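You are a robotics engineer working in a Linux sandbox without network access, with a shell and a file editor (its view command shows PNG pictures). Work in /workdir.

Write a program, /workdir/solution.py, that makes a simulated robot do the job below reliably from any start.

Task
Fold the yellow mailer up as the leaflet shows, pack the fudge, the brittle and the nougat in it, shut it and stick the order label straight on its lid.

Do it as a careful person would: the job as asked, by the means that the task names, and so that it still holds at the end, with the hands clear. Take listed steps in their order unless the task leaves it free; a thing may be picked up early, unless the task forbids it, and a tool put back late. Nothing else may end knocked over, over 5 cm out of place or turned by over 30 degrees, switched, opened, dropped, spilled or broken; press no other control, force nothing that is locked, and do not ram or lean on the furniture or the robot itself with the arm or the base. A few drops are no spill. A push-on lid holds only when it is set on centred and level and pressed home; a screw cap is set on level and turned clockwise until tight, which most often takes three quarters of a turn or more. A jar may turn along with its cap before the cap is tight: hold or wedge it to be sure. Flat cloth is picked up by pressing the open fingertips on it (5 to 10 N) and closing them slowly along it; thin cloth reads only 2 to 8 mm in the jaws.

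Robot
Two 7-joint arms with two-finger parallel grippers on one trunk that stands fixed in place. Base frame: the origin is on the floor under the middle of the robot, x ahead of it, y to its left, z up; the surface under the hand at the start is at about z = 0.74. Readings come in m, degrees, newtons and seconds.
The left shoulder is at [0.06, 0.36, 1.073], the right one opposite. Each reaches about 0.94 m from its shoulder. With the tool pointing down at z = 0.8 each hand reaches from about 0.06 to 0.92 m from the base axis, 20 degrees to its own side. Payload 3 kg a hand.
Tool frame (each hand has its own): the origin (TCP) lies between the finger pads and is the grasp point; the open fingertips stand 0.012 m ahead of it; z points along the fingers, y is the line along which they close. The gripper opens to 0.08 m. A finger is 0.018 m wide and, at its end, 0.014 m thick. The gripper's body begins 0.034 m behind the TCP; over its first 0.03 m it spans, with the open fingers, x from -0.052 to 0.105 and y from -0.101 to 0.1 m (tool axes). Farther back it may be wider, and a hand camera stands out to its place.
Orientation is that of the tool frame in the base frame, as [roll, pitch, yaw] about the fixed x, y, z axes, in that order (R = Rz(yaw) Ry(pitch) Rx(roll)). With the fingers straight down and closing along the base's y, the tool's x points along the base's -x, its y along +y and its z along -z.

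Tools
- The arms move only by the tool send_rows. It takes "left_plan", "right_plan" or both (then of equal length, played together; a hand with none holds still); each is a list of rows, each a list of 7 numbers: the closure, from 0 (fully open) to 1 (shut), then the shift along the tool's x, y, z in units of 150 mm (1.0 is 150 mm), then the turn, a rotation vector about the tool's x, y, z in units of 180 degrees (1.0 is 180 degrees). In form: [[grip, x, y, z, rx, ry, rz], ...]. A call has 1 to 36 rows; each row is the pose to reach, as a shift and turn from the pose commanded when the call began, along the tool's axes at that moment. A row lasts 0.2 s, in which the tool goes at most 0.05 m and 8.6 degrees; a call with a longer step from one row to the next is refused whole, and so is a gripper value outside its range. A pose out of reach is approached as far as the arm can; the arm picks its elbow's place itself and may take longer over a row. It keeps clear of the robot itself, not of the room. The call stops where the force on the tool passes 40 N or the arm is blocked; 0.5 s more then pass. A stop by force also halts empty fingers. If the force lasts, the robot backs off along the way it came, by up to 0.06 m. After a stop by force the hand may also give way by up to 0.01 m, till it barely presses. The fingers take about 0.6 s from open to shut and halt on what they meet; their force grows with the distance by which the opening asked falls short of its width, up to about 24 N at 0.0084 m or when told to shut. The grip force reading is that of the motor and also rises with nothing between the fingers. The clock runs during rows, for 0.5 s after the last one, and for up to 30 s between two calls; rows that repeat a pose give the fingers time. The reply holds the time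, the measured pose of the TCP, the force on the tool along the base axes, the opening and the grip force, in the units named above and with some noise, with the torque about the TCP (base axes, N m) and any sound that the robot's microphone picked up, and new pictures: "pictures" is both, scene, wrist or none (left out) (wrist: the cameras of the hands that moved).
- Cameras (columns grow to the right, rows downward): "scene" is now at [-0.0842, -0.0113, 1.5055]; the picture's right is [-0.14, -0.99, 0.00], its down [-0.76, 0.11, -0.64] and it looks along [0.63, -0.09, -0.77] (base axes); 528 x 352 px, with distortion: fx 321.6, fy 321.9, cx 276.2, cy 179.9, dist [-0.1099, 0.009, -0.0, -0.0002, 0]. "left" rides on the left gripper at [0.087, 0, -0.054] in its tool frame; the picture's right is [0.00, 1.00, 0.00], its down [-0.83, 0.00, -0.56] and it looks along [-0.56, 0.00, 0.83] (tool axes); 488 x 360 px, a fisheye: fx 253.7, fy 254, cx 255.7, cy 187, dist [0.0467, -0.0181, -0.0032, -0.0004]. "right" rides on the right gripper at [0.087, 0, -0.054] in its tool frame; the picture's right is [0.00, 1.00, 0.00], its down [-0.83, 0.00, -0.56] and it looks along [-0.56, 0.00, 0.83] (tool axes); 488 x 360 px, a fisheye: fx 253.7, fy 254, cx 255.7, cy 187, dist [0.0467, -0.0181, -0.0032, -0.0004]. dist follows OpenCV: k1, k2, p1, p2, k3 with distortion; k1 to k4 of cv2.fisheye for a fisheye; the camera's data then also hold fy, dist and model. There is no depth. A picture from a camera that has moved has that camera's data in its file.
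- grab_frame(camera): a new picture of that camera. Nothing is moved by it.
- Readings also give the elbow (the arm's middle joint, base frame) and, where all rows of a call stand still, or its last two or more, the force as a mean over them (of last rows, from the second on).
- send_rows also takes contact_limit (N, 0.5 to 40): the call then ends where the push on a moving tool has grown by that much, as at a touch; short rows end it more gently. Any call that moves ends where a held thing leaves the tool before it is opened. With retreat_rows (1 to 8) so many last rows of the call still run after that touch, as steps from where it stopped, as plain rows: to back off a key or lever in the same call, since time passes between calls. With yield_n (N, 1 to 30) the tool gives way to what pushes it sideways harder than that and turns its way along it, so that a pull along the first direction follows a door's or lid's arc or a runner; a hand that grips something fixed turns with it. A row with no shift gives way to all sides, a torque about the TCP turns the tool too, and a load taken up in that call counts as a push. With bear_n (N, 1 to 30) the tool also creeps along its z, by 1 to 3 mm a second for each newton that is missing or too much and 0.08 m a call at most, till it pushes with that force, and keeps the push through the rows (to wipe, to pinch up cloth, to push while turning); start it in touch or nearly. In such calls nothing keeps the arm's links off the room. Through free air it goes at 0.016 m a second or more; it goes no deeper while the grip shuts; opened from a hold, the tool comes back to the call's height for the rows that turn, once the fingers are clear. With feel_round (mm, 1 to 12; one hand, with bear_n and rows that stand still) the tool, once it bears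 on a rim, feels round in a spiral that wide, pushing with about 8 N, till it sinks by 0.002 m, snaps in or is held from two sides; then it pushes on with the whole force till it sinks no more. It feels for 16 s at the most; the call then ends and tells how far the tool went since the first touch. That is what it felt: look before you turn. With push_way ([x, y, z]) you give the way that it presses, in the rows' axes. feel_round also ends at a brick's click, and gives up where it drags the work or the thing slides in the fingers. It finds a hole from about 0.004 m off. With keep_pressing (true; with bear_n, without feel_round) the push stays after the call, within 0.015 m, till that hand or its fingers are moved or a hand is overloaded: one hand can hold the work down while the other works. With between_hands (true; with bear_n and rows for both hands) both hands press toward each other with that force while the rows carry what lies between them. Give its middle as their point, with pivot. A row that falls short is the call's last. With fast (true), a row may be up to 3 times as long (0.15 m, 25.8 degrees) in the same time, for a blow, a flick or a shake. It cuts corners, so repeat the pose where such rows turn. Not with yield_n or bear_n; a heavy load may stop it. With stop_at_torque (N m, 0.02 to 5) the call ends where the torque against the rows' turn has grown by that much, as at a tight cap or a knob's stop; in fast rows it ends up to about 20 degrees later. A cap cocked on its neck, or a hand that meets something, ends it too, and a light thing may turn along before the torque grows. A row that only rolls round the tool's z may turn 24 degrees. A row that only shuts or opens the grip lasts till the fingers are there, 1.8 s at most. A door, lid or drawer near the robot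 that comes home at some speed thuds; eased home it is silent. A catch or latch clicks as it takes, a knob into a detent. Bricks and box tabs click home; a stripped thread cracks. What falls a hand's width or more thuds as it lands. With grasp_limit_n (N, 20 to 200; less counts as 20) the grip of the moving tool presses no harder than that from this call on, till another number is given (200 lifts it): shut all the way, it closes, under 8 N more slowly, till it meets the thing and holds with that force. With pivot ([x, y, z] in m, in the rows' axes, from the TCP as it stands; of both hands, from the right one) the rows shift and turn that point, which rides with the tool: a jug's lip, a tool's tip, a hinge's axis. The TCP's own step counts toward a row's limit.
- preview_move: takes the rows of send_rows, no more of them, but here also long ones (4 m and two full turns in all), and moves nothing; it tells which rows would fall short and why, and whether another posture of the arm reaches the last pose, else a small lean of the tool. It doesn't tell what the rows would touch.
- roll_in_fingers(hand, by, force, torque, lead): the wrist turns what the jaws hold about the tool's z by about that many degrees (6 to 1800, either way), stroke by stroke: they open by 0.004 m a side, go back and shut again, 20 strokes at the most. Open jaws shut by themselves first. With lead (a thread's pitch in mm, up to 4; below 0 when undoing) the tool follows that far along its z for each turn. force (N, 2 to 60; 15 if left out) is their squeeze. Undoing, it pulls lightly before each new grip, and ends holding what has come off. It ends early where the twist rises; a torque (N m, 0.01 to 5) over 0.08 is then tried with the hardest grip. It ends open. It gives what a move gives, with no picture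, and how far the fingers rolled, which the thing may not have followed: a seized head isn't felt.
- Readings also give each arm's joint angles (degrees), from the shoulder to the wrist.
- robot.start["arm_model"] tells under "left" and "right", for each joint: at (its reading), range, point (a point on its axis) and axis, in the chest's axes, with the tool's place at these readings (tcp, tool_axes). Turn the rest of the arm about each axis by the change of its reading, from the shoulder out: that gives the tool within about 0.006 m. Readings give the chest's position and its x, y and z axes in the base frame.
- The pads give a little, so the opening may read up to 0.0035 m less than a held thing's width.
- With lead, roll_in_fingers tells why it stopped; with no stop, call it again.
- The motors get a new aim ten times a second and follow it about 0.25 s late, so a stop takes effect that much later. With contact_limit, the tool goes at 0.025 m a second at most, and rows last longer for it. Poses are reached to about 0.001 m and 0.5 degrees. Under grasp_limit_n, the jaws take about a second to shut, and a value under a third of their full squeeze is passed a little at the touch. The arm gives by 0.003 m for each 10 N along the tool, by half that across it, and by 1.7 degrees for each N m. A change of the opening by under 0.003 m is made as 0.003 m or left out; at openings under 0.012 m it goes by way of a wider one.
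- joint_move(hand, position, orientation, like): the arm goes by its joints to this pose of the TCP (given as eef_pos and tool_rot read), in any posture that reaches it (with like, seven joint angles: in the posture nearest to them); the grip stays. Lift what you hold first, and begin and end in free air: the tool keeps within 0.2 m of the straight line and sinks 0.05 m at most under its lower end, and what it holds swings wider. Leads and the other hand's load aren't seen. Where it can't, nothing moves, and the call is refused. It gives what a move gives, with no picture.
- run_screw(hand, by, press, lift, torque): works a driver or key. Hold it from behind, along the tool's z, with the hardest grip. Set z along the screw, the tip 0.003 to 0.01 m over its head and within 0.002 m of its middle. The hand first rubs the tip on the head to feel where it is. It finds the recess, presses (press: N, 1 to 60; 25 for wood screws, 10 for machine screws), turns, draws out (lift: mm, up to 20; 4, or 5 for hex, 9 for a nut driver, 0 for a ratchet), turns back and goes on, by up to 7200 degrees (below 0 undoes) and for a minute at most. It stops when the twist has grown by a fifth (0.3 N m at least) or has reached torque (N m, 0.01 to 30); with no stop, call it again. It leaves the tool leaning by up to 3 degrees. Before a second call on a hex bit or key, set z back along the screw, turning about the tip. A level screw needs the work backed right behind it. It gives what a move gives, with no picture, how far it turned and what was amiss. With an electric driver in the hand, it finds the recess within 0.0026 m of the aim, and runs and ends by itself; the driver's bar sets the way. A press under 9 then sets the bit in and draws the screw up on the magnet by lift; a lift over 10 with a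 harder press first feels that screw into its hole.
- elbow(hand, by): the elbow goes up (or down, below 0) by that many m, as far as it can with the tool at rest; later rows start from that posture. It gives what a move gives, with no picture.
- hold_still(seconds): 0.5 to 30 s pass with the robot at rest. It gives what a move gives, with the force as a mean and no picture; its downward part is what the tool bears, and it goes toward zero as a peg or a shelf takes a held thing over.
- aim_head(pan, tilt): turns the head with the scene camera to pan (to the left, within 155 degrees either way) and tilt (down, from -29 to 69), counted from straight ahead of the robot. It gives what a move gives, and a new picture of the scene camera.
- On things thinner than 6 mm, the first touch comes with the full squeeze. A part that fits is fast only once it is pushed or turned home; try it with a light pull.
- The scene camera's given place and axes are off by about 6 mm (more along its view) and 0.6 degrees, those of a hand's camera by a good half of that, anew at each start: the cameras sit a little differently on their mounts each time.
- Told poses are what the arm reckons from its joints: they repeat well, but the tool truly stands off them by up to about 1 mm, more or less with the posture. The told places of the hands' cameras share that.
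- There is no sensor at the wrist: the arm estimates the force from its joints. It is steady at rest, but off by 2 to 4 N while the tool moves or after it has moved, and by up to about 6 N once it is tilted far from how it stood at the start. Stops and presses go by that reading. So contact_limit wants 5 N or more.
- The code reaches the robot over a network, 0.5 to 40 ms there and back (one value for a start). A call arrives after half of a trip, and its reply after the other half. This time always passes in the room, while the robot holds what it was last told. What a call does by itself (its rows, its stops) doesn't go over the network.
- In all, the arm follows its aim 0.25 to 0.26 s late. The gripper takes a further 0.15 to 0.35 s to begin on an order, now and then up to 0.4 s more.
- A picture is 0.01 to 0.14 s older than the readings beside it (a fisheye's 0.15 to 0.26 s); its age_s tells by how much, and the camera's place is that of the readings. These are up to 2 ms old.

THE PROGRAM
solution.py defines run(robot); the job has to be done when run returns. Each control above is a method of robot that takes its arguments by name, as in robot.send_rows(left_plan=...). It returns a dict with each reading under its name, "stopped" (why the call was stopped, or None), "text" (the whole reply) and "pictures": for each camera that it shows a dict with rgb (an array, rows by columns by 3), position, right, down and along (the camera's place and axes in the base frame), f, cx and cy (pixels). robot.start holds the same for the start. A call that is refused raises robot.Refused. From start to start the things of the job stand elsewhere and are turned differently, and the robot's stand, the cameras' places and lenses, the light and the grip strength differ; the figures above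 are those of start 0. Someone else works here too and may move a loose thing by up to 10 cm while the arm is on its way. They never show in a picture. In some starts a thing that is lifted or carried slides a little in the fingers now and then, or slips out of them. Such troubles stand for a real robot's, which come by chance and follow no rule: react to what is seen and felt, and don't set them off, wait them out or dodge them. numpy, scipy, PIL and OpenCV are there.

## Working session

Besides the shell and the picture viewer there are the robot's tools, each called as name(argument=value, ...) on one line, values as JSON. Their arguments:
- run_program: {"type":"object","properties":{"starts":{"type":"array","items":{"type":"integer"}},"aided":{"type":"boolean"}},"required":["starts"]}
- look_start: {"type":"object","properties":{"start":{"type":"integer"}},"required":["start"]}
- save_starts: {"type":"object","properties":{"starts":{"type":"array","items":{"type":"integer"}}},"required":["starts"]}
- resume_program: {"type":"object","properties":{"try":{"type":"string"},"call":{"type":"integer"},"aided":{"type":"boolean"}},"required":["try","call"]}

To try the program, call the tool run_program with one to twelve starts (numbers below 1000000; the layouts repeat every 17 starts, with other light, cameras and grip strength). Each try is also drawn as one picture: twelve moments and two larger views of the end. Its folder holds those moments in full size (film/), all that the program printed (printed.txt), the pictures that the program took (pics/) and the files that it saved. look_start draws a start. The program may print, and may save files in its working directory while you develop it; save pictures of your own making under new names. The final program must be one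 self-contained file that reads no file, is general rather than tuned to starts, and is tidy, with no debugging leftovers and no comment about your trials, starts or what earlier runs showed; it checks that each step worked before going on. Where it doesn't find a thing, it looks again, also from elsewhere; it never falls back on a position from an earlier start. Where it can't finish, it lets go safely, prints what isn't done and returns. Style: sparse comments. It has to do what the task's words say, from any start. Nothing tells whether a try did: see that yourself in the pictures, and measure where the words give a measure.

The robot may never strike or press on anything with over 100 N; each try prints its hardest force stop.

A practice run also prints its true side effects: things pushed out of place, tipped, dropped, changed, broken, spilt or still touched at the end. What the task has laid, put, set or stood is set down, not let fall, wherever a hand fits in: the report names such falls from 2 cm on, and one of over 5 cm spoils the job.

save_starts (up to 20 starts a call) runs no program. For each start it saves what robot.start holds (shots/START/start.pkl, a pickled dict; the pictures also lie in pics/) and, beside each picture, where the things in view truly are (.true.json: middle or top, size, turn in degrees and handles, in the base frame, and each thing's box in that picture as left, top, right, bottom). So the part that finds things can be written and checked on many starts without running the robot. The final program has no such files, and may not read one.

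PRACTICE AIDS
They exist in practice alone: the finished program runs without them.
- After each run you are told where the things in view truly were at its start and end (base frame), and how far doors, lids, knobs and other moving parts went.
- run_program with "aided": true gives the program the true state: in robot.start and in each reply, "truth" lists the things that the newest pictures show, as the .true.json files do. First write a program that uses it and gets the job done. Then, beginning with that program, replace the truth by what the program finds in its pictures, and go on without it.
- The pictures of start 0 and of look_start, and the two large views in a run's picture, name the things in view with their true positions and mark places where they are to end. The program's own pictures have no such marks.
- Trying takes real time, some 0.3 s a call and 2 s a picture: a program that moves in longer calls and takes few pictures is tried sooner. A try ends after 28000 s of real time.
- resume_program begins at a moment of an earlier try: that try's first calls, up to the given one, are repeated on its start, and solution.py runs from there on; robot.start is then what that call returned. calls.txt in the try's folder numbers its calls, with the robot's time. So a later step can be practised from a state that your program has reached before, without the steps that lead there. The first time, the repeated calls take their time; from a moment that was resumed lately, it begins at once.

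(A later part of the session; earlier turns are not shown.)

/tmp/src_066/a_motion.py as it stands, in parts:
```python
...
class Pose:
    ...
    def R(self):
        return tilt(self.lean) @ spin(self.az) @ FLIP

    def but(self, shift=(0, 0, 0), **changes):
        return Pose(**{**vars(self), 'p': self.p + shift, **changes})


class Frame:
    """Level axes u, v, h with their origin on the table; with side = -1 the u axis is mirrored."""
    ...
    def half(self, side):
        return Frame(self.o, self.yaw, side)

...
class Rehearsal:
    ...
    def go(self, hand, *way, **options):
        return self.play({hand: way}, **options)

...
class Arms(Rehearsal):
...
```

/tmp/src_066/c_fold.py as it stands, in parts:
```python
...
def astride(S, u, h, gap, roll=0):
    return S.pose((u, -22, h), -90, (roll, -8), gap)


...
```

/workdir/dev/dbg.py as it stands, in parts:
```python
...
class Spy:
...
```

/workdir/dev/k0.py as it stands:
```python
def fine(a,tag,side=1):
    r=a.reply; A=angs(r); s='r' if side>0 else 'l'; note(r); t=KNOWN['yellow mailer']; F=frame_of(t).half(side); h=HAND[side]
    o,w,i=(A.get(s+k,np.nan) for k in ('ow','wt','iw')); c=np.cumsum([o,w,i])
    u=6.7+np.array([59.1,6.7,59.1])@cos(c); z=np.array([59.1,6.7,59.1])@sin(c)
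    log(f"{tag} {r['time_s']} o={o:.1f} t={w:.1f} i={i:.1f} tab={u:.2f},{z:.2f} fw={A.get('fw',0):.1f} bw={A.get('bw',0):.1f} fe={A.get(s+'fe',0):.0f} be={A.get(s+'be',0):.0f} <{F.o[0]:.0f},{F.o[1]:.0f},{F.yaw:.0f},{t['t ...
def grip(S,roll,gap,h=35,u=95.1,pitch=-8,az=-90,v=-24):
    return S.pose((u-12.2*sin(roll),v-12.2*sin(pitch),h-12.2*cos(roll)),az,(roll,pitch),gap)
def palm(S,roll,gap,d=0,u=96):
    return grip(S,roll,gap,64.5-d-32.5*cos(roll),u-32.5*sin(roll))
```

resume_program(try="066_start9", call=235, aided=true)

```text
start 9: the program ran to its end; ended at 369 s after 12 calls; force stops 0; side effects: sw box right side is still touched; sw box right inner is still touched; picture: runs/071_start9/film.png
truly, at the start (base frame, m): yellow mailer middle [0.629, -0.001, 0.741], turned -172.0 degrees; fudge middle [0.499, 0.239, 0.748], turned 129.0 degrees; yellow mailer inside top [0.629, -0.005, 0.743], turned -172.0 degrees; brittle middle [0.656, 0.316, 0.748], turned -70.0 degrees; nougat middle [0.496, 0.387, 0.748], turned 102.0 degrees; order label middle [0.46, -0.359, 0.815], turned -112.0 degrees; yellow mailer right back ear middle [0.522, -0.105, 0.741], turned to 0.0 degrees (shut 90.0, open 0.0); yellow mailer right lid wing middle [0.547, -0.192, 0.741], turned to 0.0 degrees (shut 90.0, open 0.0); yellow mailer right outer wall middle [0.502, -0.02, 0.741], turned to -0.0 degrees (shut 90.0, open 0.0); yellow mailer back wall middle [0.642, -0.089, 0.741], turned to -0.0 degrees (shut 90.0, open 0.0); yellow mailer right wall top middle [0.469, -0.025, 0.741], turned to 0.0 degrees (shut 90.0, open 0.0); yellow mailer right inner wall middle [0.437, -0.029, 0.741], turned to 0.0 degrees (shut 90.0, open 0.0); yellow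 mailer lid middle [0.654, -0.175, 0.741], turned to -0.0 degrees (shut 90.0, open 0.0); yellow mailer right front ear middle [0.496, 0.068, 0.741], turned to -0.0 degrees (shut 90.0, open 0.0); yellow mailer tuck flap middle [0.666, -0.257, 0.741], turned to -0.0 degrees (shut 90.0, open 0.0); yellow mailer front wall middle [0.616, 0.086, 0.741], turned to 0.0 degrees (shut 90.0, open 0.0)
truly, at the end (base frame, m): yellow mailer middle [0.571, 0.072, 0.741], turned -88.0 degrees; fudge middle [0.42, 0.476, 0.748], turned 129.0 degrees; yellow mailer inside top [0.575, 0.072, 0.743], turned -88.0 degrees; brittle middle [0.66, 0.418, 0.748], turned -68.0 degrees; nougat middle [0.496, 0.387, 0.748], turned 102.0 degrees; order label middle [0.46, -0.359, 0.815], turned -112.0 degrees; yellow mailer right front ear middle [0.542, -0.024, 0.77], turned to 90.0 degrees (shut 90.0, open 0.0); yellow mailer right inner wall middle [0.575, -0.02, 0.774], turned to 110.1 degrees (shut 90.0, open 0.0); yellow mailer right outer wall middle [0.575, -0.026, 0.771], turned to 90.4 degrees (shut 90.0, open 0.0); yellow mailer right wall top middle [0.575, -0.022, 0.802], turned to 69.9 degrees (shut 90.0, open 0.0); yellow mailer left lid wing middle [0.617, 0.183, 0.859], turned to 1.5 degrees (shut 90.0, open 0.0); yellow mailer front wall middle [0.511, 0.07, 0.771], turned to 89.2 degrees (shut 90.0, open 0.0); yellow mailer left back ear middle [0.633, 0.194, 0.77], turned to -20.6 degrees (shut 90.0, open 0.0); yellow mailer right lid wing middle [0.626, -0.035, 0.859], turned to 0.1 degrees (shut 90.0, open 0.0); yellow mailer back wall middle [0.629, 0.074, 0.771], turned to 91.3 degrees (shut 90.0, open 0.0); yellow mailer lid middle [0.622, 0.074, 0.858], turned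 to 5.1 degrees (shut 90.0, open 0.0)
truly, parts that move: yellow mailer right back ear turns from 90 (shut) to 0 (open) degrees: 0 at the start, 0 to 0 on the way, 0 at the end; yellow mailer right lid wing turns from 90 (shut) to 0 (open) degrees: 0 at the start, -0.2 to 0.1 on the way, 0.1 at the end; yellow mailer right outer wall turns from 90 (shut) to 0 (open) degrees: -0 at the start, -0 to 90.4 on the way, 90.4 at the end; yellow mailer back wall turns from 90 (shut) to 0 (open) degrees: -0 at the start, -0 to 91.5 on the way, 91.3 at the end; yellow mailer right wall top turns from 90 (shut) to 0 (open) degrees: 0 at the start, 0 to 79.4 on the way, 69.9 at the end; yellow mailer right inner wall turns from 90 (shut) to 0 (open) degrees: 0 at the start, 0 to 112.7 on the way, 110.1 at the end; yellow mailer lid turns from 90 (shut) to 0 (open) degrees: -0 at the start, -0 to 7 on the way, 5.1 at the end; yellow mailer right front ear turns from 90 (shut) to 0 (open) degrees: -0 at the start, -0 to 90 on the way, 90 at the end
```

```bash
cd /workdir; cat $(ls -d runs/*_start9 | tail -1)/log.txt | sed -E 's/fe=.*be=[0-9]+ //' | cut -c1-200
```

```text
down 354.0 o=87.6 t=79.4 i=68.2 tab=-31.08,12.03 fw=89.3 bw=91.4 <567,74,-86,0> [82,-23,34] F[1.1,0.8,2.8] g41.8/2
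near 355.9 o=89.5 t=69.2 i=104.6 tab=-5.92,2.84 fw=89.2 bw=91.4 <568,74,-86,0> [93,-25,34] F[-0.3,-0.4,1.5] g16.6/2
12.5 357.4 o=89.8 t=69.5 i=108.4 tab=-1.73,2.42 fw=89.2 bw=91.4 <568,72,-86,0> [94,-25,34] F[1.1,0.8,-0.6] g11.1/2
-12 359.6 o=90.1 t=67.9 i=112.1 tab=0.49,2.51 fw=89.2 bw=91.4 <569,71,-87,0> [94,-24,35] F[1.1,-0.8,2.2] g12.2/28
press 361.6 o=90.3 t=67.7 i=112.3 tab=0.49,2.51 fw=89.2 bw=91.4 <569,72,-87,0> [95,-24,34] F[6.7,-7.5,23] g12.0/28
up 362.7 o=90.3 t=67.6 i=112.4 tab=0.49,2.52 fw=89.2 bw=91.4 <569,72,-87,0> [95,-24,35] F[0.9,-0.0,2.4] g12.0/28
eased10 363.6 o=90.3 t=67.4 i=112.6 tab=0.50,2.54 fw=89.2 bw=91.4 <570,71,-87,0> [94,-25,35] F[-0.5,0.0,2.8] g12.0/28
eased20 364.5 o=90.3 t=67.3 i=112.6 tab=0.40,2.55 fw=89.2 bw=91.4 <570,71,-88,0> [94,-23,35] F[-1.0,-0.2,2.8] g11.8/28
eased35 365.4 o=90.3 t=67.2 i=112.7 tab=0.41,2.56 fw=89.2 bw=91.4 <570,71,-88,0> [94,-23,36] F[0.2,-0.3,1.7] g11.8/28
press 366.9 o=90.3 t=67.6 i=112.4 tab=0.49,2.52 fw=89.2 bw=91.4 <571,72,-88,0> [95,-24,34] F[3.7,-1.8,17] g12.0/28
press 368.2 o=90.3 t=67.9 i=112.1 tab=0.48,2.49 fw=89.2 bw=91.4 <571,72,-88,0> [95,-24,34] F[6.7,-5.2,28] g12.0/28
press 369.1 o=90.4 t=69.9 i=110.1 tab=0.39,2.26 fw=89.2 bw=91.3 <571,72,-88,0> [94,-24,34] F[8.6,-7.3,34] g12.0/29
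```

```bash
cd /workdir; cat > dev/k1.py <<'E'
def run(robot):
    robot=Spy(robot); a=Arms(robot); a.aim['left'].gap=0; a.aim['right'].gap=44
    B=Frame((570,72,740),-88); S=B.half(1); hand='right'
    a.go(hand, astride(S, 82, 22, 42, -7), step=6); fine(a,'down')
    p=a.aim['left']
    for d in (15,45):
        a.go('left',p.but(B.R@(0,d,0)),step=8); fine(a,f'eased{d}')
    a.go(hand, *[astride(S, 100.5 - gap / 2, 22, gap, -7) for gap in (35, 28, 21, 16)]); fine(a,'near')
    for gap, h in ((10.5, 10), (0, 10), (9.5, 7)):
        a.go(hand, *[astride(S, 95, 22, gap, -3)] * 6); fine(a, 'shut %s' % gap)
        a.go(hand, astride(S, 95, h, gap, -3), step=1.6, patience=1); fine(a, 'pressed')
        a.go(hand, *[astride(S, 95, h + 2 - 0.5 * i, 20) for i in range(5)], patience=1); fine(a, 'opened')
        a.go(hand, astride(S, 95, 8, 20), step=1.6, patience=1); fine(a, 'home')
        a.go(hand, astride(S, 95, 22, 20), step=5); fine(a,'up')
        if a.clicks: break
E
./mk dev/k0.py dev/k1.py
```

```text
(no output)
```

resume_program(try="066_start9", call=235, aided=true)

```text
start 9: the program ran to its end; ended at 365 s after 10 calls; force stops 0; side effects: none; picture: runs/072_start9/film.png
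truly, at the start (base frame, m): yellow mailer middle [0.629, -0.001, 0.741], turned -172.0 degrees; fudge middle [0.499, 0.239, 0.748], turned 129.0 degrees; yellow mailer inside top [0.629, -0.005, 0.743], turned -172.0 degrees; brittle middle [0.656, 0.316, 0.748], turned -70.0 degrees; nougat middle [0.496, 0.387, 0.748], turned 102.0 degrees; order label middle [0.46, -0.359, 0.815], turned -112.0 degrees; yellow mailer right back ear middle [0.522, -0.105, 0.741], turned to 0.0 degrees (shut 90.0, open 0.0); yellow mailer right lid wing middle [0.547, -0.192, 0.741], turned to 0.0 degrees (shut 90.0, open 0.0); yellow mailer right outer wall middle [0.502, -0.02, 0.741], turned to -0.0 degrees (shut 90.0, open 0.0); yellow mailer back wall middle [0.642, -0.089, 0.741], turned to -0.0 degrees (shut 90.0, open 0.0); yellow mailer right wall top middle [0.469, -0.025, 0.741], turned to 0.0 degrees (shut 90.0, open 0.0); yellow mailer right inner wall middle [0.437, -0.029, 0.741], turned to 0.0 degrees (shut 90.0, open 0.0); yellow mailer lid middle [0.654, -0.175, 0.741], turned to -0.0 degrees (shut 90.0, open 0.0); yellow mailer right front ear middle [0.496, 0.068, 0.741], turned to -0.0 degrees (shut 90.0, open 0.0); yellow mailer tuck flap middle [0.666, -0.257, 0.741], turned to -0.0 degrees (shut 90.0, open 0.0); yellow mailer front wall middle [0.616, 0.086, 0.741], turned to 0.0 degrees (shut 90.0, open 0.0)
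truly, at the end (base frame, m): yellow mailer middle [0.571, 0.072, 0.741], turned -88.0 degrees; fudge middle [0.42, 0.476, 0.748], turned 129.0 degrees; yellow mailer inside top [0.575, 0.073, 0.743], turned -88.0 degrees; brittle middle [0.66, 0.418, 0.748], turned -68.0 degrees; nougat middle [0.496, 0.387, 0.748], turned 102.0 degrees; order label middle [0.46, -0.359, 0.815], turned -112.0 degrees; yellow mailer right front ear middle [0.541, -0.024, 0.77], turned to 89.5 degrees (shut 90.0, open 0.0); yellow mailer right outer wall middle [0.574, -0.026, 0.771], turned to 89.5 degrees (shut 90.0, open 0.0); yellow mailer right inner wall middle [0.574, -0.019, 0.772], turned to 90.7 degrees (shut 90.0, open 0.0); yellow mailer right wall top middle [0.574, -0.023, 0.801], turned to 88.6 degrees (shut 90.0, open 0.0); yellow mailer left lid wing middle [0.618, 0.183, 0.859], turned to 1.4 degrees (shut 90.0, open 0.0); yellow mailer front wall middle [0.511, 0.07, 0.771], turned to 89.2 degrees (shut 90.0, open 0.0); yellow mailer right lid wing middle [0.626, -0.034, 0.859], turned to -0.1 degrees (shut 90.0, open 0.0); yellow mailer left back ear middle [0.634, 0.194, 0.77], turned to -20.6 degrees (shut 90.0, open 0.0); yellow mailer back wall middle [0.629, 0.075, 0.771], turned to 91.1 degrees (shut 90.0, open 0.0); yellow mailer lid middle [0.622, 0.074, 0.858], turned to 5.6 degrees (shut 90.0, open 0.0)
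truly, parts that move: yellow mailer right back ear turns from 90 (shut) to 0 (open) degrees: 0 at the start, 0 to 0 on the way, 0 at the end; yellow mailer right lid wing turns from 90 (shut) to 0 (open) degrees: 0 at the start, -0.1 to 0 on the way, -0.1 at the end; yellow mailer right outer wall turns from 90 (shut) to 0 (open) degrees: -0 at the start, -0 to 90.4 on the way, 89.5 at the end; yellow mailer back wall turns from 90 (shut) to 0 (open) degrees: -0 at the start, -0 to 91.5 on the way, 91.1 at the end; yellow mailer right wall top turns from 90 (shut) to 0 (open) degrees: 0 at the start, 0 to 88.8 on the way, 88.6 at the end; yellow mailer right inner wall turns from 90 (shut) to 0 (open) degrees: 0 at the start, 0 to 111.8 on the way, 90.7 at the end; yellow mailer lid turns from 90 (shut) to 0 (open) degrees: -0 at the start, -0 to 6.8 on the way, 5.6 at the end; yellow mailer right front ear turns from 90 (shut) to 0 (open) degrees: -0 at the start, -0 to 90 on the way, 89.5 at the end
```

```bash
cd /workdir; cat $(ls -d runs/*_start9 | tail -1)/log.txt | sed -E 's/fe=.*be=[0-9]+ //' | cut -c1-200
```

```text
down 354.0 o=87.6 t=79.4 i=68.2 tab=-31.08,12.03 fw=89.3 bw=91.4 <567,74,-86,0> [82,-23,34] F[1.1,0.8,2.8] g41.8/2
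eased15 354.9 o=87.6 t=79.4 i=68.4 tab=-30.91,11.91 fw=89.3 bw=91.4 <567,74,-86,0> [81,-23,34] F[0.5,-0.1,2.5] g41.6/2
eased45 356.2 o=87.6 t=79.3 i=68.6 tab=-30.83,11.86 fw=89.3 bw=91.4 <567,74,-86,0> [81,-23,34] F[1.1,-0.5,3.0] g41.6/2
near 357.5 o=89.7 t=69.6 i=106.9 tab=-3.17,2.50 fw=89.2 bw=91.2 <570,75,-87,0> [94,-24,34] F[-0.6,0.4,0.7] g14.1/3
STOP stopped in row 3 (right hand): the held thing left the tool; the commanded pose is now the measured one off 0 358.3 riw=112 rwt=68 lbe=-21 l=6 <571,73 y-88 t0>  L[-126,100,140] F[-1.1,2.8,-0.2] g
shut 10.5 359.4 o=90.4 t=68.2 i=111.8 tab=0.46,2.44 fw=89.2 bw=91.1 <571,73,-88,0> [95,-25,34] F[0.6,1.4,2.0] g9.2/21
pressed 361.5 o=90.4 t=72.8 i=107.4 tab=0.49,1.94 fw=89.2 bw=91.1 <571,73,-88,0> [95,-25,33] F[5.5,-7.4,26] g9.5/22
opened 363.0 o=90.3 t=85.3 i=94.8 tab=0.12,0.51 fw=89.2 bw=91.1 <571,73,-88,0> [94,-25,30] F[0.0,-2.4,17] g20.4/0 heard: click, click
home 363.9 o=90.4 t=88.8 i=91.6 tab=0.41,0.10 fw=89.2 bw=91.1 <571,73,-88,0> [94,-25,30] F[1.4,-4.0,22] g20.4/0
up 365.0 o=89.5 t=88.6 i=90.7 tab=-0.72,0.23 fw=89.2 bw=91.1 <571,72,-88,0> [95,-25,34] F[-0.5,0.3,0.1] g20.4/0
```

```bash
cd /workdir; for s in 1 8 13 15 16; do echo "--- $s"; awk '/== second_side/{f=1} f' runs/066_start$s/log.txt | grep -E "^(near|shut|pressed|opened|home)" | sed -E 's/ (lfe|lbe|llw|rlw)=-?[0-9]+//g; s/<[^>]*>//; s/ R\[[^]]*\] F\[[^]]*\] g[0-9.\/]+//' | cut -c1-110 | awk '{print} /click/{exit}'; done; echo; RUN=066 W=170 ./lg 1 | awk '/#### pack/{f=1} f' | head -90
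```

```text
--- 1
near 680.3 liw=82 lwt=83   L[-89,-25,35] F[4.9,-0.6,1.4] g22.0/16
shut 10.5 682.1 liw=104 lwt=71   L[-94,-25,36] F[4.0,0.6,2.1] g13.6/10
pressed 684.2 liw=106 lwt=69   L[-94,-24,32] F[-2.3,-5.3,23] g13.2/9
opened 685.8 liw=104 lwt=71   L[-94,-24,32] F[1.6,-7.1,23] g20.4/0
home 686.7 liw=104 lwt=72   L[-93,-24,32] F[0.4,-8.0,28] g20.4/0
shut 0 689.6 liw=111 lwt=69   L[-95,-24,34] F[1.7,-1.1,-1.1] g9.6/21
pressed 691.7 liw=100 lwt=80   L[-95,-24,32] F[-5.2,-8.7,23] g9.6/21 heard: click, click
--- 8
near 664.6 liw=93 lwt=76   L[-90,-23,35] F[3.4,0.1,5.3] g19.1/12
shut 10.5 667.8 liw=100 lwt=81   L[-95,-24,34] F[2.8,-0.4,1.1] g10.4/1
pressed 669.9    L[-95,-23,30] F[0.2,-5.1,20] g11.0/2
opened 671.5    L[-94,-23,30] F[2.7,-4.4,20] g20.0/0
home 672.4    L[-94,-23,30] F[0.1,-6.0,25] g20.0/0
home 958.7 rwt=87   L[-204,-98,162] F[2.6,-1.3,0.1] g38.6/0
pressed 1028.0 rwt=87   L[15,29,77] F[-1.9,-1.6,10] g0.0/25
--- 13
near 648.9 liw=100 lwt=72   L[-92,-23,36] F[2.5,2.5,4.0] g17.0/10
shut 10.5 651.2 liw=110 lwt=70   L[-96,-23,36] F[1.5,0.9,6.4] g9.3/28
pressed 653.3 liw=101 lwt=79   L[-95,-23,34] F[-5.0,-6.3,30] g9.6/28
opened 654.9    L[-95,-23,30] F[-0.4,-3.0,20] g19.5/0 heard: click, click
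--- 15
near 571.3 liw=87 lwt=80   L[-90,-25,36] F[2.2,2.5,3.1] g20.6/12
shut 10.5 573.0 liw=101 lwt=72   L[-93,-25,36] F[3.1,1.9,3.6] g14.7/10
pressed 575.2 liw=103 lwt=71   L[-93,-24,32] F[-0.6,-1.5,23] g14.7/10
opened 576.7 liw=101 lwt=73   L[-92,-24,32] F[3.0,-0.3,23] g19.6/0
home 577.6 liw=100 lwt=73   L[-92,-24,32] F[2.8,-0.8,26] g19.6/0
shut 0 580.5 liw=109 lwt=71   L[-95,-24,34] F[-1.3,2.2,0.8] g9.5/21
pressed 582.6 liw=100 lwt=80 bw=88   L[-95,-24,32] F[-7.1,-3.5,24] g9.5/21 heard: click, click
--- 16
near 644.9 liw=100 lwt=71   L[-92,-26,36] F[-1.6,-0.5,4.6] g16.3/16
shut 10.5 647.2 liw=111 lwt=69   L[-94,-26,36] F[1.0,-3.8,7.8] g9.3/31
pressed 649.4 liw=102 lwt=79   L[-94,-26,35] F[-3.3,-10,32] g9.3/32
opened 651.5    L[-95,-25,30] F[-0.2,-1.7,16] g20.5/0
home 652.4    L[-94,-25,30] F[0.0,-3.2,21] g20.5/0
home 946.4    L[-205,-91,162] F[-0.3,-0.3,-1.4] g38.5/0
pressed 1007.9    L[16,28,77] F[2.6,-4.0,10] g0.0/32

#### pack the sweets done, call 570, t=823.2,
look#46 call 578 t=832.3 share=0.98 [-0.9,1.1,0.4]
== pinch_side(1,) 832.3 l=-4 <561,26 y-86 t0>  R[3.0,0.6,-0.8] l[30,-2,-18,131,-1,51,-78] r[8,19,21,135,-43,18,63]
== turn_wing(-1, -4, 2) 842.0 l=-4 <561,28 y-86 t0>  L[-0.9,-0.3,0.2] R[3.1,0.9,6.9] l[-35,14,45,126,20,39,-89] r[13,31,14,128,-55,14,72]
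pinched 845.1  <562,28 y-86 t0>  L[0.5,-2.8,0.6] R[2.6,2.1,6.1]
turned 849.3 llw=100 <561,28 y-85 t0>  L[-2.8,0.9,-1.5] R[3.3,2.2,6.3]
== squeeze_wing(-1,) 864.2 llw=56 <561,28 y-86 t0>  L[-2.0,-2.4,-1.9] R[2.5,0.1,4.9] l[-53,39,57,124,50,43,-129] r[13,31,14,128,-55,14,72]
beside 865.3 llw=56 <561,28 y-86 t0>  L[-3.1,-0.3,-1.2] R[1.8,0.6,4.4]
squeezed 870.5 llw=156 <562,27 y-86 t1>  L[-4.4,-1.4,-3.0] R[4.2,0.4,4.2]
look#47 call 604 t=882.4 share=0.98 [-1.3,1.3,0.2] l=-5/-5 rfe=83/90 llw=91
look#48 call 613 t=895.7 share=0.99 [0.2,1.3,0.1] lfe=84/90
== pinch_side(-1,) 895.7 l=-5 <561,27 y-86 t0>  L[-0.6,-1.8,-0.6] l[2,15,23,141,-46,18,71] r[-6,1,24,128,-1,51,-72]
== turn_wing(1, -5, 0) 904.0 l=-5 <562,26 y-86 t0>  L[-1.3,-2.2,6.1] R[3.0,2.5,0.5] l[9,27,14,134,-60,14,83] r[-9,20,25,114,20,46,-93]
pinched 907.6  <563,26 y-85 t0>  L[-0.7,-1.4,5.5] R[0.7,-1.8,1.2]
turned 911.7 rlw=100 <561,26 y-86 t0>  L[-0.8,-0.0,6.6] R[5.2,0.9,-1.0]
== squeeze_wing(1,) 927.6 rlw=56 <561,26 y-86 t0>  L[-1.6,0.2,3.9] R[3.9,2.3,-1.9] l[9,27,13,134,-61,14,83] r[-27,36,38,111,56,55,-130]
beside 928.8 rlw=56 <561,26 y-86 t0>  L[-1.2,-1.5,5.4] R[4.6,2.3,-0.6]
squeezed 934.0 rlw=157 <562,28 y-85 t0>  L[-1.2,-0.7,4.7] R[6.5,2.8,-0.7]
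look#49 call 639 t=945.3 share=0.94 [0.2,2.2,-0.3] l=-7/-5 rfe=82/90 rlw=90 lfe=84/90
== bend_flap(1, -5, -0) 949.3 l=-5 <561,26 y-86 t0>  L[-2.3,0.6,6.1] l[9,27,13,134,-61,13,83] r[11,31,24,87,-10,69,-58]
pinched 952.6 l=-6 <561,26 y-86 t0>  L[-3.4,-0.1,4.6] R[2.4,0.4,0.4]
bent 956.0 tf=110 l=-28 bw=86 <562,26 y-86 t0>  L[-2.1,1.7,3.9] R[3.7,0.9,3.0]
look#50 call 653 t=966.7 share=0.95 [-0.1,1.7,-0.4] l=-14/-13 tf=63 lfe=84/90
== shut_lid(1, -13) 972.0 tf=62 l=-13 <561,26 y-86 t0>  L[-2.3,-1.4,4.1] l[9,28,13,134,-60,13,82] r[17,47,21,62,-9,85,-58]
span 978.4 tf=110 <561,26 y-86 t0>  L[-2.0,-1.4,2.4] R[0.3,-0.6,5.3]
l70 987.8 tf=107 l=69 <567,26 y-86 t0>  L[-1.7,-0.7,-0.6] R[3.0,0.7,0.8]
open 989.7 tf=103 l=69 <558,25 y-88 t0>  L[-1.6,-0.7,-0.8] R[4.0,-0.6,2.6]
l88 991.7 tf=93 l=86 <558,25 y-88 t0>  L[-1.6,-0.7,-0.8] R[3.9,0.8,2.4]
home 993.6  <558,25 y-88 t0>  L[-1.6,-0.6,-0.8] R[5.5,-0.5,3.8]
look#51 call 673 t=1003.9 share=0.99 [-0.2,0.3,-0.1] l=85/91 tf=82 lfe=83/90 lwt=93/88
look#52 call 679 t=1009.2 share=0.97 [-1.0,0.1,-0.0] lwt=94/88
== press_lid(1, 80) 1009.2  <558,25 y-88 t0>  R[4.6,0.8,-0.8] l[11,-1,0,131,0,50,-78] r[19,27,20,125,-26,27,-33]
l88 1010.9  <558,25 y-88 t0>  R[4.0,0.2,-0.4]
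home 1012.9  <558,25 y-88 t0>  R[5.2,-0.5,5.0]
look#53 call 690 t=1023.2 share=0.98 [-0.3,0.3,-0.1] l=85/91 tf=84/88 rfe=83/90 lwt=94/88
look#54 call 696 t=1029.2 share=0.97 [-1.0,-0.0,0.1] l=86/91 lwt=96/88
== press_lid(1, 80) 1029.2  <558,25 y-88 t0>  R[5.1,1.1,-0.5] l[11,-2,0,132,0,50,-78] r[19,27,20,125,-26,27,-33]
l88 1030.8  <558,25 y-88 t0>  R[4.2,0.7,-0.6]
home 1032.8  <558,25 y-88 t0>  R[5.2,-0.6,3.2]
look#55 call 707 t=1042.5 share=0.97 [-0.0,0.2,-0.0] l=85/91 tf=85/88 rfe=84/90 lwt=94/88
look#56 call 713 t=1048.5 share=0.97 [-0.7,-0.2,0.0] lwt=94/88
== press_lid(1, 80) 1048.5  <558,25 y-88 t0>  R[3.8,2.5,1.1] l[11,-2,0,132,0,50,-78] r[19,27,19,125,-26,28,-33]
l88 1051.0  <558,25 y-88 t0>  R[1.9,1.9,0.7]
home 1052.9  <558,25 y-88 t0>  R[3.9,-0.1,5.4]
look#57 call 724 t=1062.6 share=0.99 [0.1,0.1,-0.0] l=85/91 tf=85/88 rfe=84/90 lwt=94/88
Traceback (most recent call last):
<run_path>.Failed: the card does not stay folded
```

```bash
cd /workdir; cat src/d_lid.py
```

```text
def on_lid(lid, s, n=0):
    """(v, h) of the point s along the lid and n off its inner face; lid is 0 when upright and 90 when shut."""
    return np.array([58.9 - s * sin(lid) - n * cos(lid), 60.9 + s * cos(lid) - n * sin(lid)])


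def on_flap(lid, flap, r, n=0):
    return on_lid(lid, 114.3 + r * cos(flap) - n * sin(flap), r * sin(flap) + n * cos(flap))


def side_grip(B, side, h=36, gap=0, back=0):
    return B.half(side).pose((95, -33 - back, h), -90, (0, -14), gap)


def pinch_side(a, B, side):
    a.go(HAND[side], side_grip(B, side, 100, 50, 20), side_grip(B, side, 36, 50))
    a.go(HAND[side], side_grip(B, side, 36, 22), *[side_grip(B, side)] * 3)
    a.holds(HAND[side], 6, 14)
    a.go(HAND[side], side_grip(B, side, 33), step=2)


def flap_grip(B, side, lid, flap, gap=0, r=30):
    return B.half(side).pose((50, *on_flap(lid, flap, r)), 0, (0, -lid - flap), gap)


def pinch_flap(a, B, side, lid, flap):
    a.go(HAND[side], flap_grip(B, side, lid, flap, 76, 75), flap_grip(B, side, lid, flap, 76))
    a.go(HAND[side], flap_grip(B, side, lid, flap, 20), *[flap_grip(B, side, lid, flap)] * 3); rep(a, 'pinched')
    a.holds(HAND[side], 1.2, 5)


def lean_lid(a, B, side, lid=5, by=27):
    """Sets the lid back, so that its wing is out of the rising side strip's way."""
    pinch_flap(a, B, side, lid, 0)
    a.go(HAND[side], *[flap_grip(B, side, lid - (lid + by) * t, 8 * t) for t in np.linspace(0, 1, 8)]); rep(a, 'leaned')
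    a.wait(2)
    a.go(HAND[side], *[flap_grip(B, side, -8, 0, gap) for gap in (0, 50, 50, 50)], flap_grip(B, side, -8, 0, 50, 75))


def bend_flap(a, B, side, lid=0, flap=0):
    pinch_flap(a, B, side, lid, flap)
    a.go(HAND[side], *[flap_grip(B, side, lid - (lid + 35) * t, flap + (112 - flap) * t) for t in np.linspace(0, 1, 14)]); rep(a, 'bent')
    a.wait(3)
    a.go(HAND[side], flap_grip(B, side, -28, 90), *[flap_grip(B, side, -18, 66, gap) for gap in (0, 44, 44, 44)],
         flap_grip(B, side, -18, 66, 44, 85))


def turn_wing(a, B, side, lid=0, start=0):
    S, hand = B.half(side), HAND[side]

    def at(t, gap=0, out=0):
        r = 30 + out
        return S.pose((87 + r * cos(t), *on_lid(lid * (1 - t / 100), 78 + out, r * sin(t))), -t, (23 * cos(t), -23 * sin(t)), gap)
    a.go(hand, at(start, 70, 70), at(start, 70), at(start, 20), *[at(start)] * 3); rep(a, 'pinched')
    a.holds(hand, 1.2, 5)
    a.go(hand, *map(at, arc(start, 100, 6))); rep(a, 'turned')
    a.wait(3)
    a.go(hand, *map(at, arc(92, 58, 9)), *[at(58, 40)] * 3, at(58, 40, 45))


def squeeze_wing(a, B, side):
    S, hand = B.half(side), HAND[side]

    def at(u, n, gap):
        return S.pose((u, *on_lid(0, 58, n)), 0, (64, 0), gap, at=(0, -gap / 2))
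    a.go(hand, at(170, 15, 56).but((0, 0, 50)), at(125, 15, 56)); rep(a, 'beside')
    a.go(hand, at(78, 17, 56), step=8)
    a.go(hand, *[at(78, np.interp(gap, (25, 56), (22, 17)), gap) for gap in (45, 35, 25, 25, 25)], at(59, 22, 25), step=8)
    a.go(hand, *[at(59, 15.6, 17)] * 4); rep(a, 'squeezed')
    a.wait(3)
    a.go(hand, *[at(59, 20, 44)] * 3, at(125, 20, 44), at(190, 20, 44).but((0, 0, 60)))


def press_lid(a, B, side, start=72):
    def at(lid):
        return B.half(side).pose((20, *on_lid(lid, 88, -1.4)), 0, (0, -5), 70, at=(0, 35))
    a.go(HAND[side], *map(at, arc(start, 88, 3))); rep(a, 'l88')
    a.go(HAND[side], at(90).but((0, 0, -6)), step=1.5); rep(a, 'home')
    a.wait(3)
    a.go(HAND[side], at(90).but((0, 0, 8)), step=3)
    a.go(HAND[side], at(90).but((0, 0, 80)))


def shut_lid(a, B, side, start=-14):
    """Spans lid and flap like a tent, which steers the flap in behind the front wall."""
    S, hand = B.half(side), HAND[side]

    def tent(lid, s, front, back):
        return S.pose((20, *on_lid(lid, s, (front - back) / 2)), 0, (0, -lid), front + back)

    def span(lid, flap=112, s=88):
        back, front = on_lid(lid, s, -1.4), on_flap(lid, flap, 30, -1.4)
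        return S.pose((20, *(back + front) / 2), 0, (0, -heading(back - front)), np.linalg.norm(back - front))

    def leave(lid, lean, gap):
        return S.pose((20, *on_lid(lid, 88, -1.4)), 0, (0, -lean), gap, at=(0, gap / 2))
    a.go(hand, tent(start, 175, 24, 40), tent(start, 145, 24, 40))
    a.go(hand, tent(start, 108, 24, 40), tent(-8, 106, 26, 25), tent(-5, 105, 27, 12), *[span(-2, 110, 104)] * 3,
         span(-1, 111, 96), span(0), step=6); rep(a, 'span')
    release(a, B, HAND[-side])
    a.go(HAND[-side], side_grip(B, -side, 150, 40, 60).but(S.R @ (-110, 0, 0)))
    a.go(hand, *map(span, arc(3, 70, 3))); rep(a, 'l70')
    a.go(hand, leave(70, 20, 46), leave(71, 10, 56), *[leave(72, 5, 70)] * 2); rep(a, 'open')
    press_lid(a, B, side)


def label_grip(F, v, h, gap):
    """The lower finger's tip at the label's end. The hand comes from the side, but bends the label only lengthwise."""
    straight = F.pose((14, v, h), 180, (0, -38), gap, at=(0, -gap / 2))
    return Pose.of(straight.p, straight.R @ turn((0, 52, 0)), gap)


def peel(a, F, hand):
    before = label_grip(F, -54, 80, 32)
    a.go(hand, before.but((0, 0, 50), lean=0.3 * before.lean), before, label_grip(F, -54, 66, 32))
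    a.go(hand, label_grip(F, -39, 66, 32), step=8); rep(a, 'at label')
    a.go(hand, *[label_grip(F, -28 - 0.34 * gap, 83.5 - 0.55 * gap, gap) for gap in (24, 16, 8, 0, 0, 0)]); rep(a, 'pinched')
    a.go(hand, label_grip(F, -24, 92, 0), label_grip(F, -4, 124, 0), step=4)
    a.go(hand, label_grip(F, -4, 165, 0), step=6); rep(a, 'peeled')
    a.holds(hand, 0.15, 2)


def lay_label(a, L):
    """Lays the label's free end on the lid, where the left hand presses it on while the right one gets free of the glue."""
    def finger(h):
        return L.pose((-4, 21, h), 122, (-30, 33), 0)
    a.play({'right': [label_grip(L, 2, 165, 0)], 'left': [finger(150).but(L.R @ (-150, 30, 0))]})
    a.go('right', label_grip(L, 2, 126, 0)); rep(a, 'over')
    a.go('right', *[label_grip(L, v, h, 0) for v, h in ((2, 115), (-8.5, 103), (-15.5, 92), (-19.5, 82))], step=2.5); rep(a, 'laid')
    a.go('left', finger(100).but(L.R @ (-50, 20, 0)), finger(80)); rep(a, 'above')
    a.go('left', *[finger(64)] * 4, step=2); rep(a, 'pressed')
    a.go('right', *[label_grip(L, -19.5, 82, gap) for gap in (4, 8, 12, 16, 20, 20, 20)]); rep(a, 'open')
    a.go('right', label_grip(L, -55, 82, 20), step=2); rep(a, 'drawn')
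    a.go('right', label_grip(L, -70, 140, 20))
    a.go('left', finger(80), step=4)
    a.go('left', finger(150).but(L.R @ (-150, 30, 0)))


def smooth_label(a, L, hand):
    a.go(hand, L.pose((0, 26, 120), -90, gap=0))
    for u, v in ((0, 28), (14, 28), (-14, 28), (-14, 9), (14, 9), (14, -9), (-14, -9), (-14, -28), (14, -28)):
        a.go(hand, L.pose((u, v, 66), -90, gap=0), step=12)
        a.go(hand, *[L.pose((u, v, h), -90, gap=0) for h in (57, 57, 57, 66)], step=3)
    a.go(hand, L.pose((0, 0, 120), -90, gap=0))


SQUEEZE = 4.5


def sweet_grip(F, az, h, gap):
    return Pose(F.o + (0, 0, TIP + h), az, gap=gap)


def lower(a, hand, pose, slack):
    """Goes down to the pose, or until something bears the hand no more than `slack` above it."""
    try:
        a.go(hand, pose, step=5, contact_limit=9)
    except Blocked:
        if a.aim[hand].p[2] > pose.p[2] + slack:
            raise


def open_and_rise(a, hand, gap, shift=(0, 0, 0)):
    opened = a.aim[hand].but(shift, gap=gap)
    a.go(hand, *[opened] * 4, opened.but((0, 0, 85)))


def pick(a, F, hand, az, width):
    gap = min(width + 26, 80)
    a.go(hand, sweet_grip(F, az, 26, gap))
    lower(a, hand, sweet_grip(F, az, 7, gap), 3)
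    a.go(hand, *[sweet_grip(F, az, 7, width - SQUEEZE)] * 4); rep(a, 'gripped')
    a.holds(hand, width - 6, width + 3, 3)
    a.go(hand, sweet_grip(F, az, 30, width - SQUEEZE), step=12)


def set_down(a, F, hand, az, width):
    a.go(hand, sweet_grip(F, az, 30, width - SQUEEZE), step=35)
    a.holds(hand, width - 6, width + 3, 3)
    lower(a, hand, sweet_grip(F, az, 7.5, width - SQUEEZE), 10); rep(a, 'down')
    open_and_rise(a, hand, min(width + 18, 80))


def put_in(a, B, hand, u):
    """Takes a sweet low to the mailer, over its wall and down: beside a wall, or with u = 0 between the other two."""
    side, lean, gap = SIDE[hand], -6 * np.sign(u), 40 - SQUEEZE
    u0, v0, _ = B.local(a.aim[hand].p) if hand in a.aim else (0, 0, 0)
    out = side * max(side * u0, 255)
    if v0 > 60:
        a.go(hand, a.aim[hand].but(B.R @ (out - u0, 0, 0)), step=35)
    a.go(hand, B.pose((side * 240, -8, 30), -90, gap=gap), B.pose((side * 160, -8, 45), -90, gap=gap), step=35)
    a.holds(hand, 34, 43, 3)
    a.go(hand, *[B.pose((x, -4, h), -90, (lean, 0), gap) for x, h in ((side * 140, 80), (u, 80), (u, 40))], step=25)
    a.holds(hand, 34, 43, 3)
    lower(a, hand, B.pose((u, -4, 21.5 if u == 0 else 13), -90, (lean, 0), gap), 10); rep(a, 'in')
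    open_and_rise(a, hand, 47, B.R @ (lean / 2, 0, 0))
```

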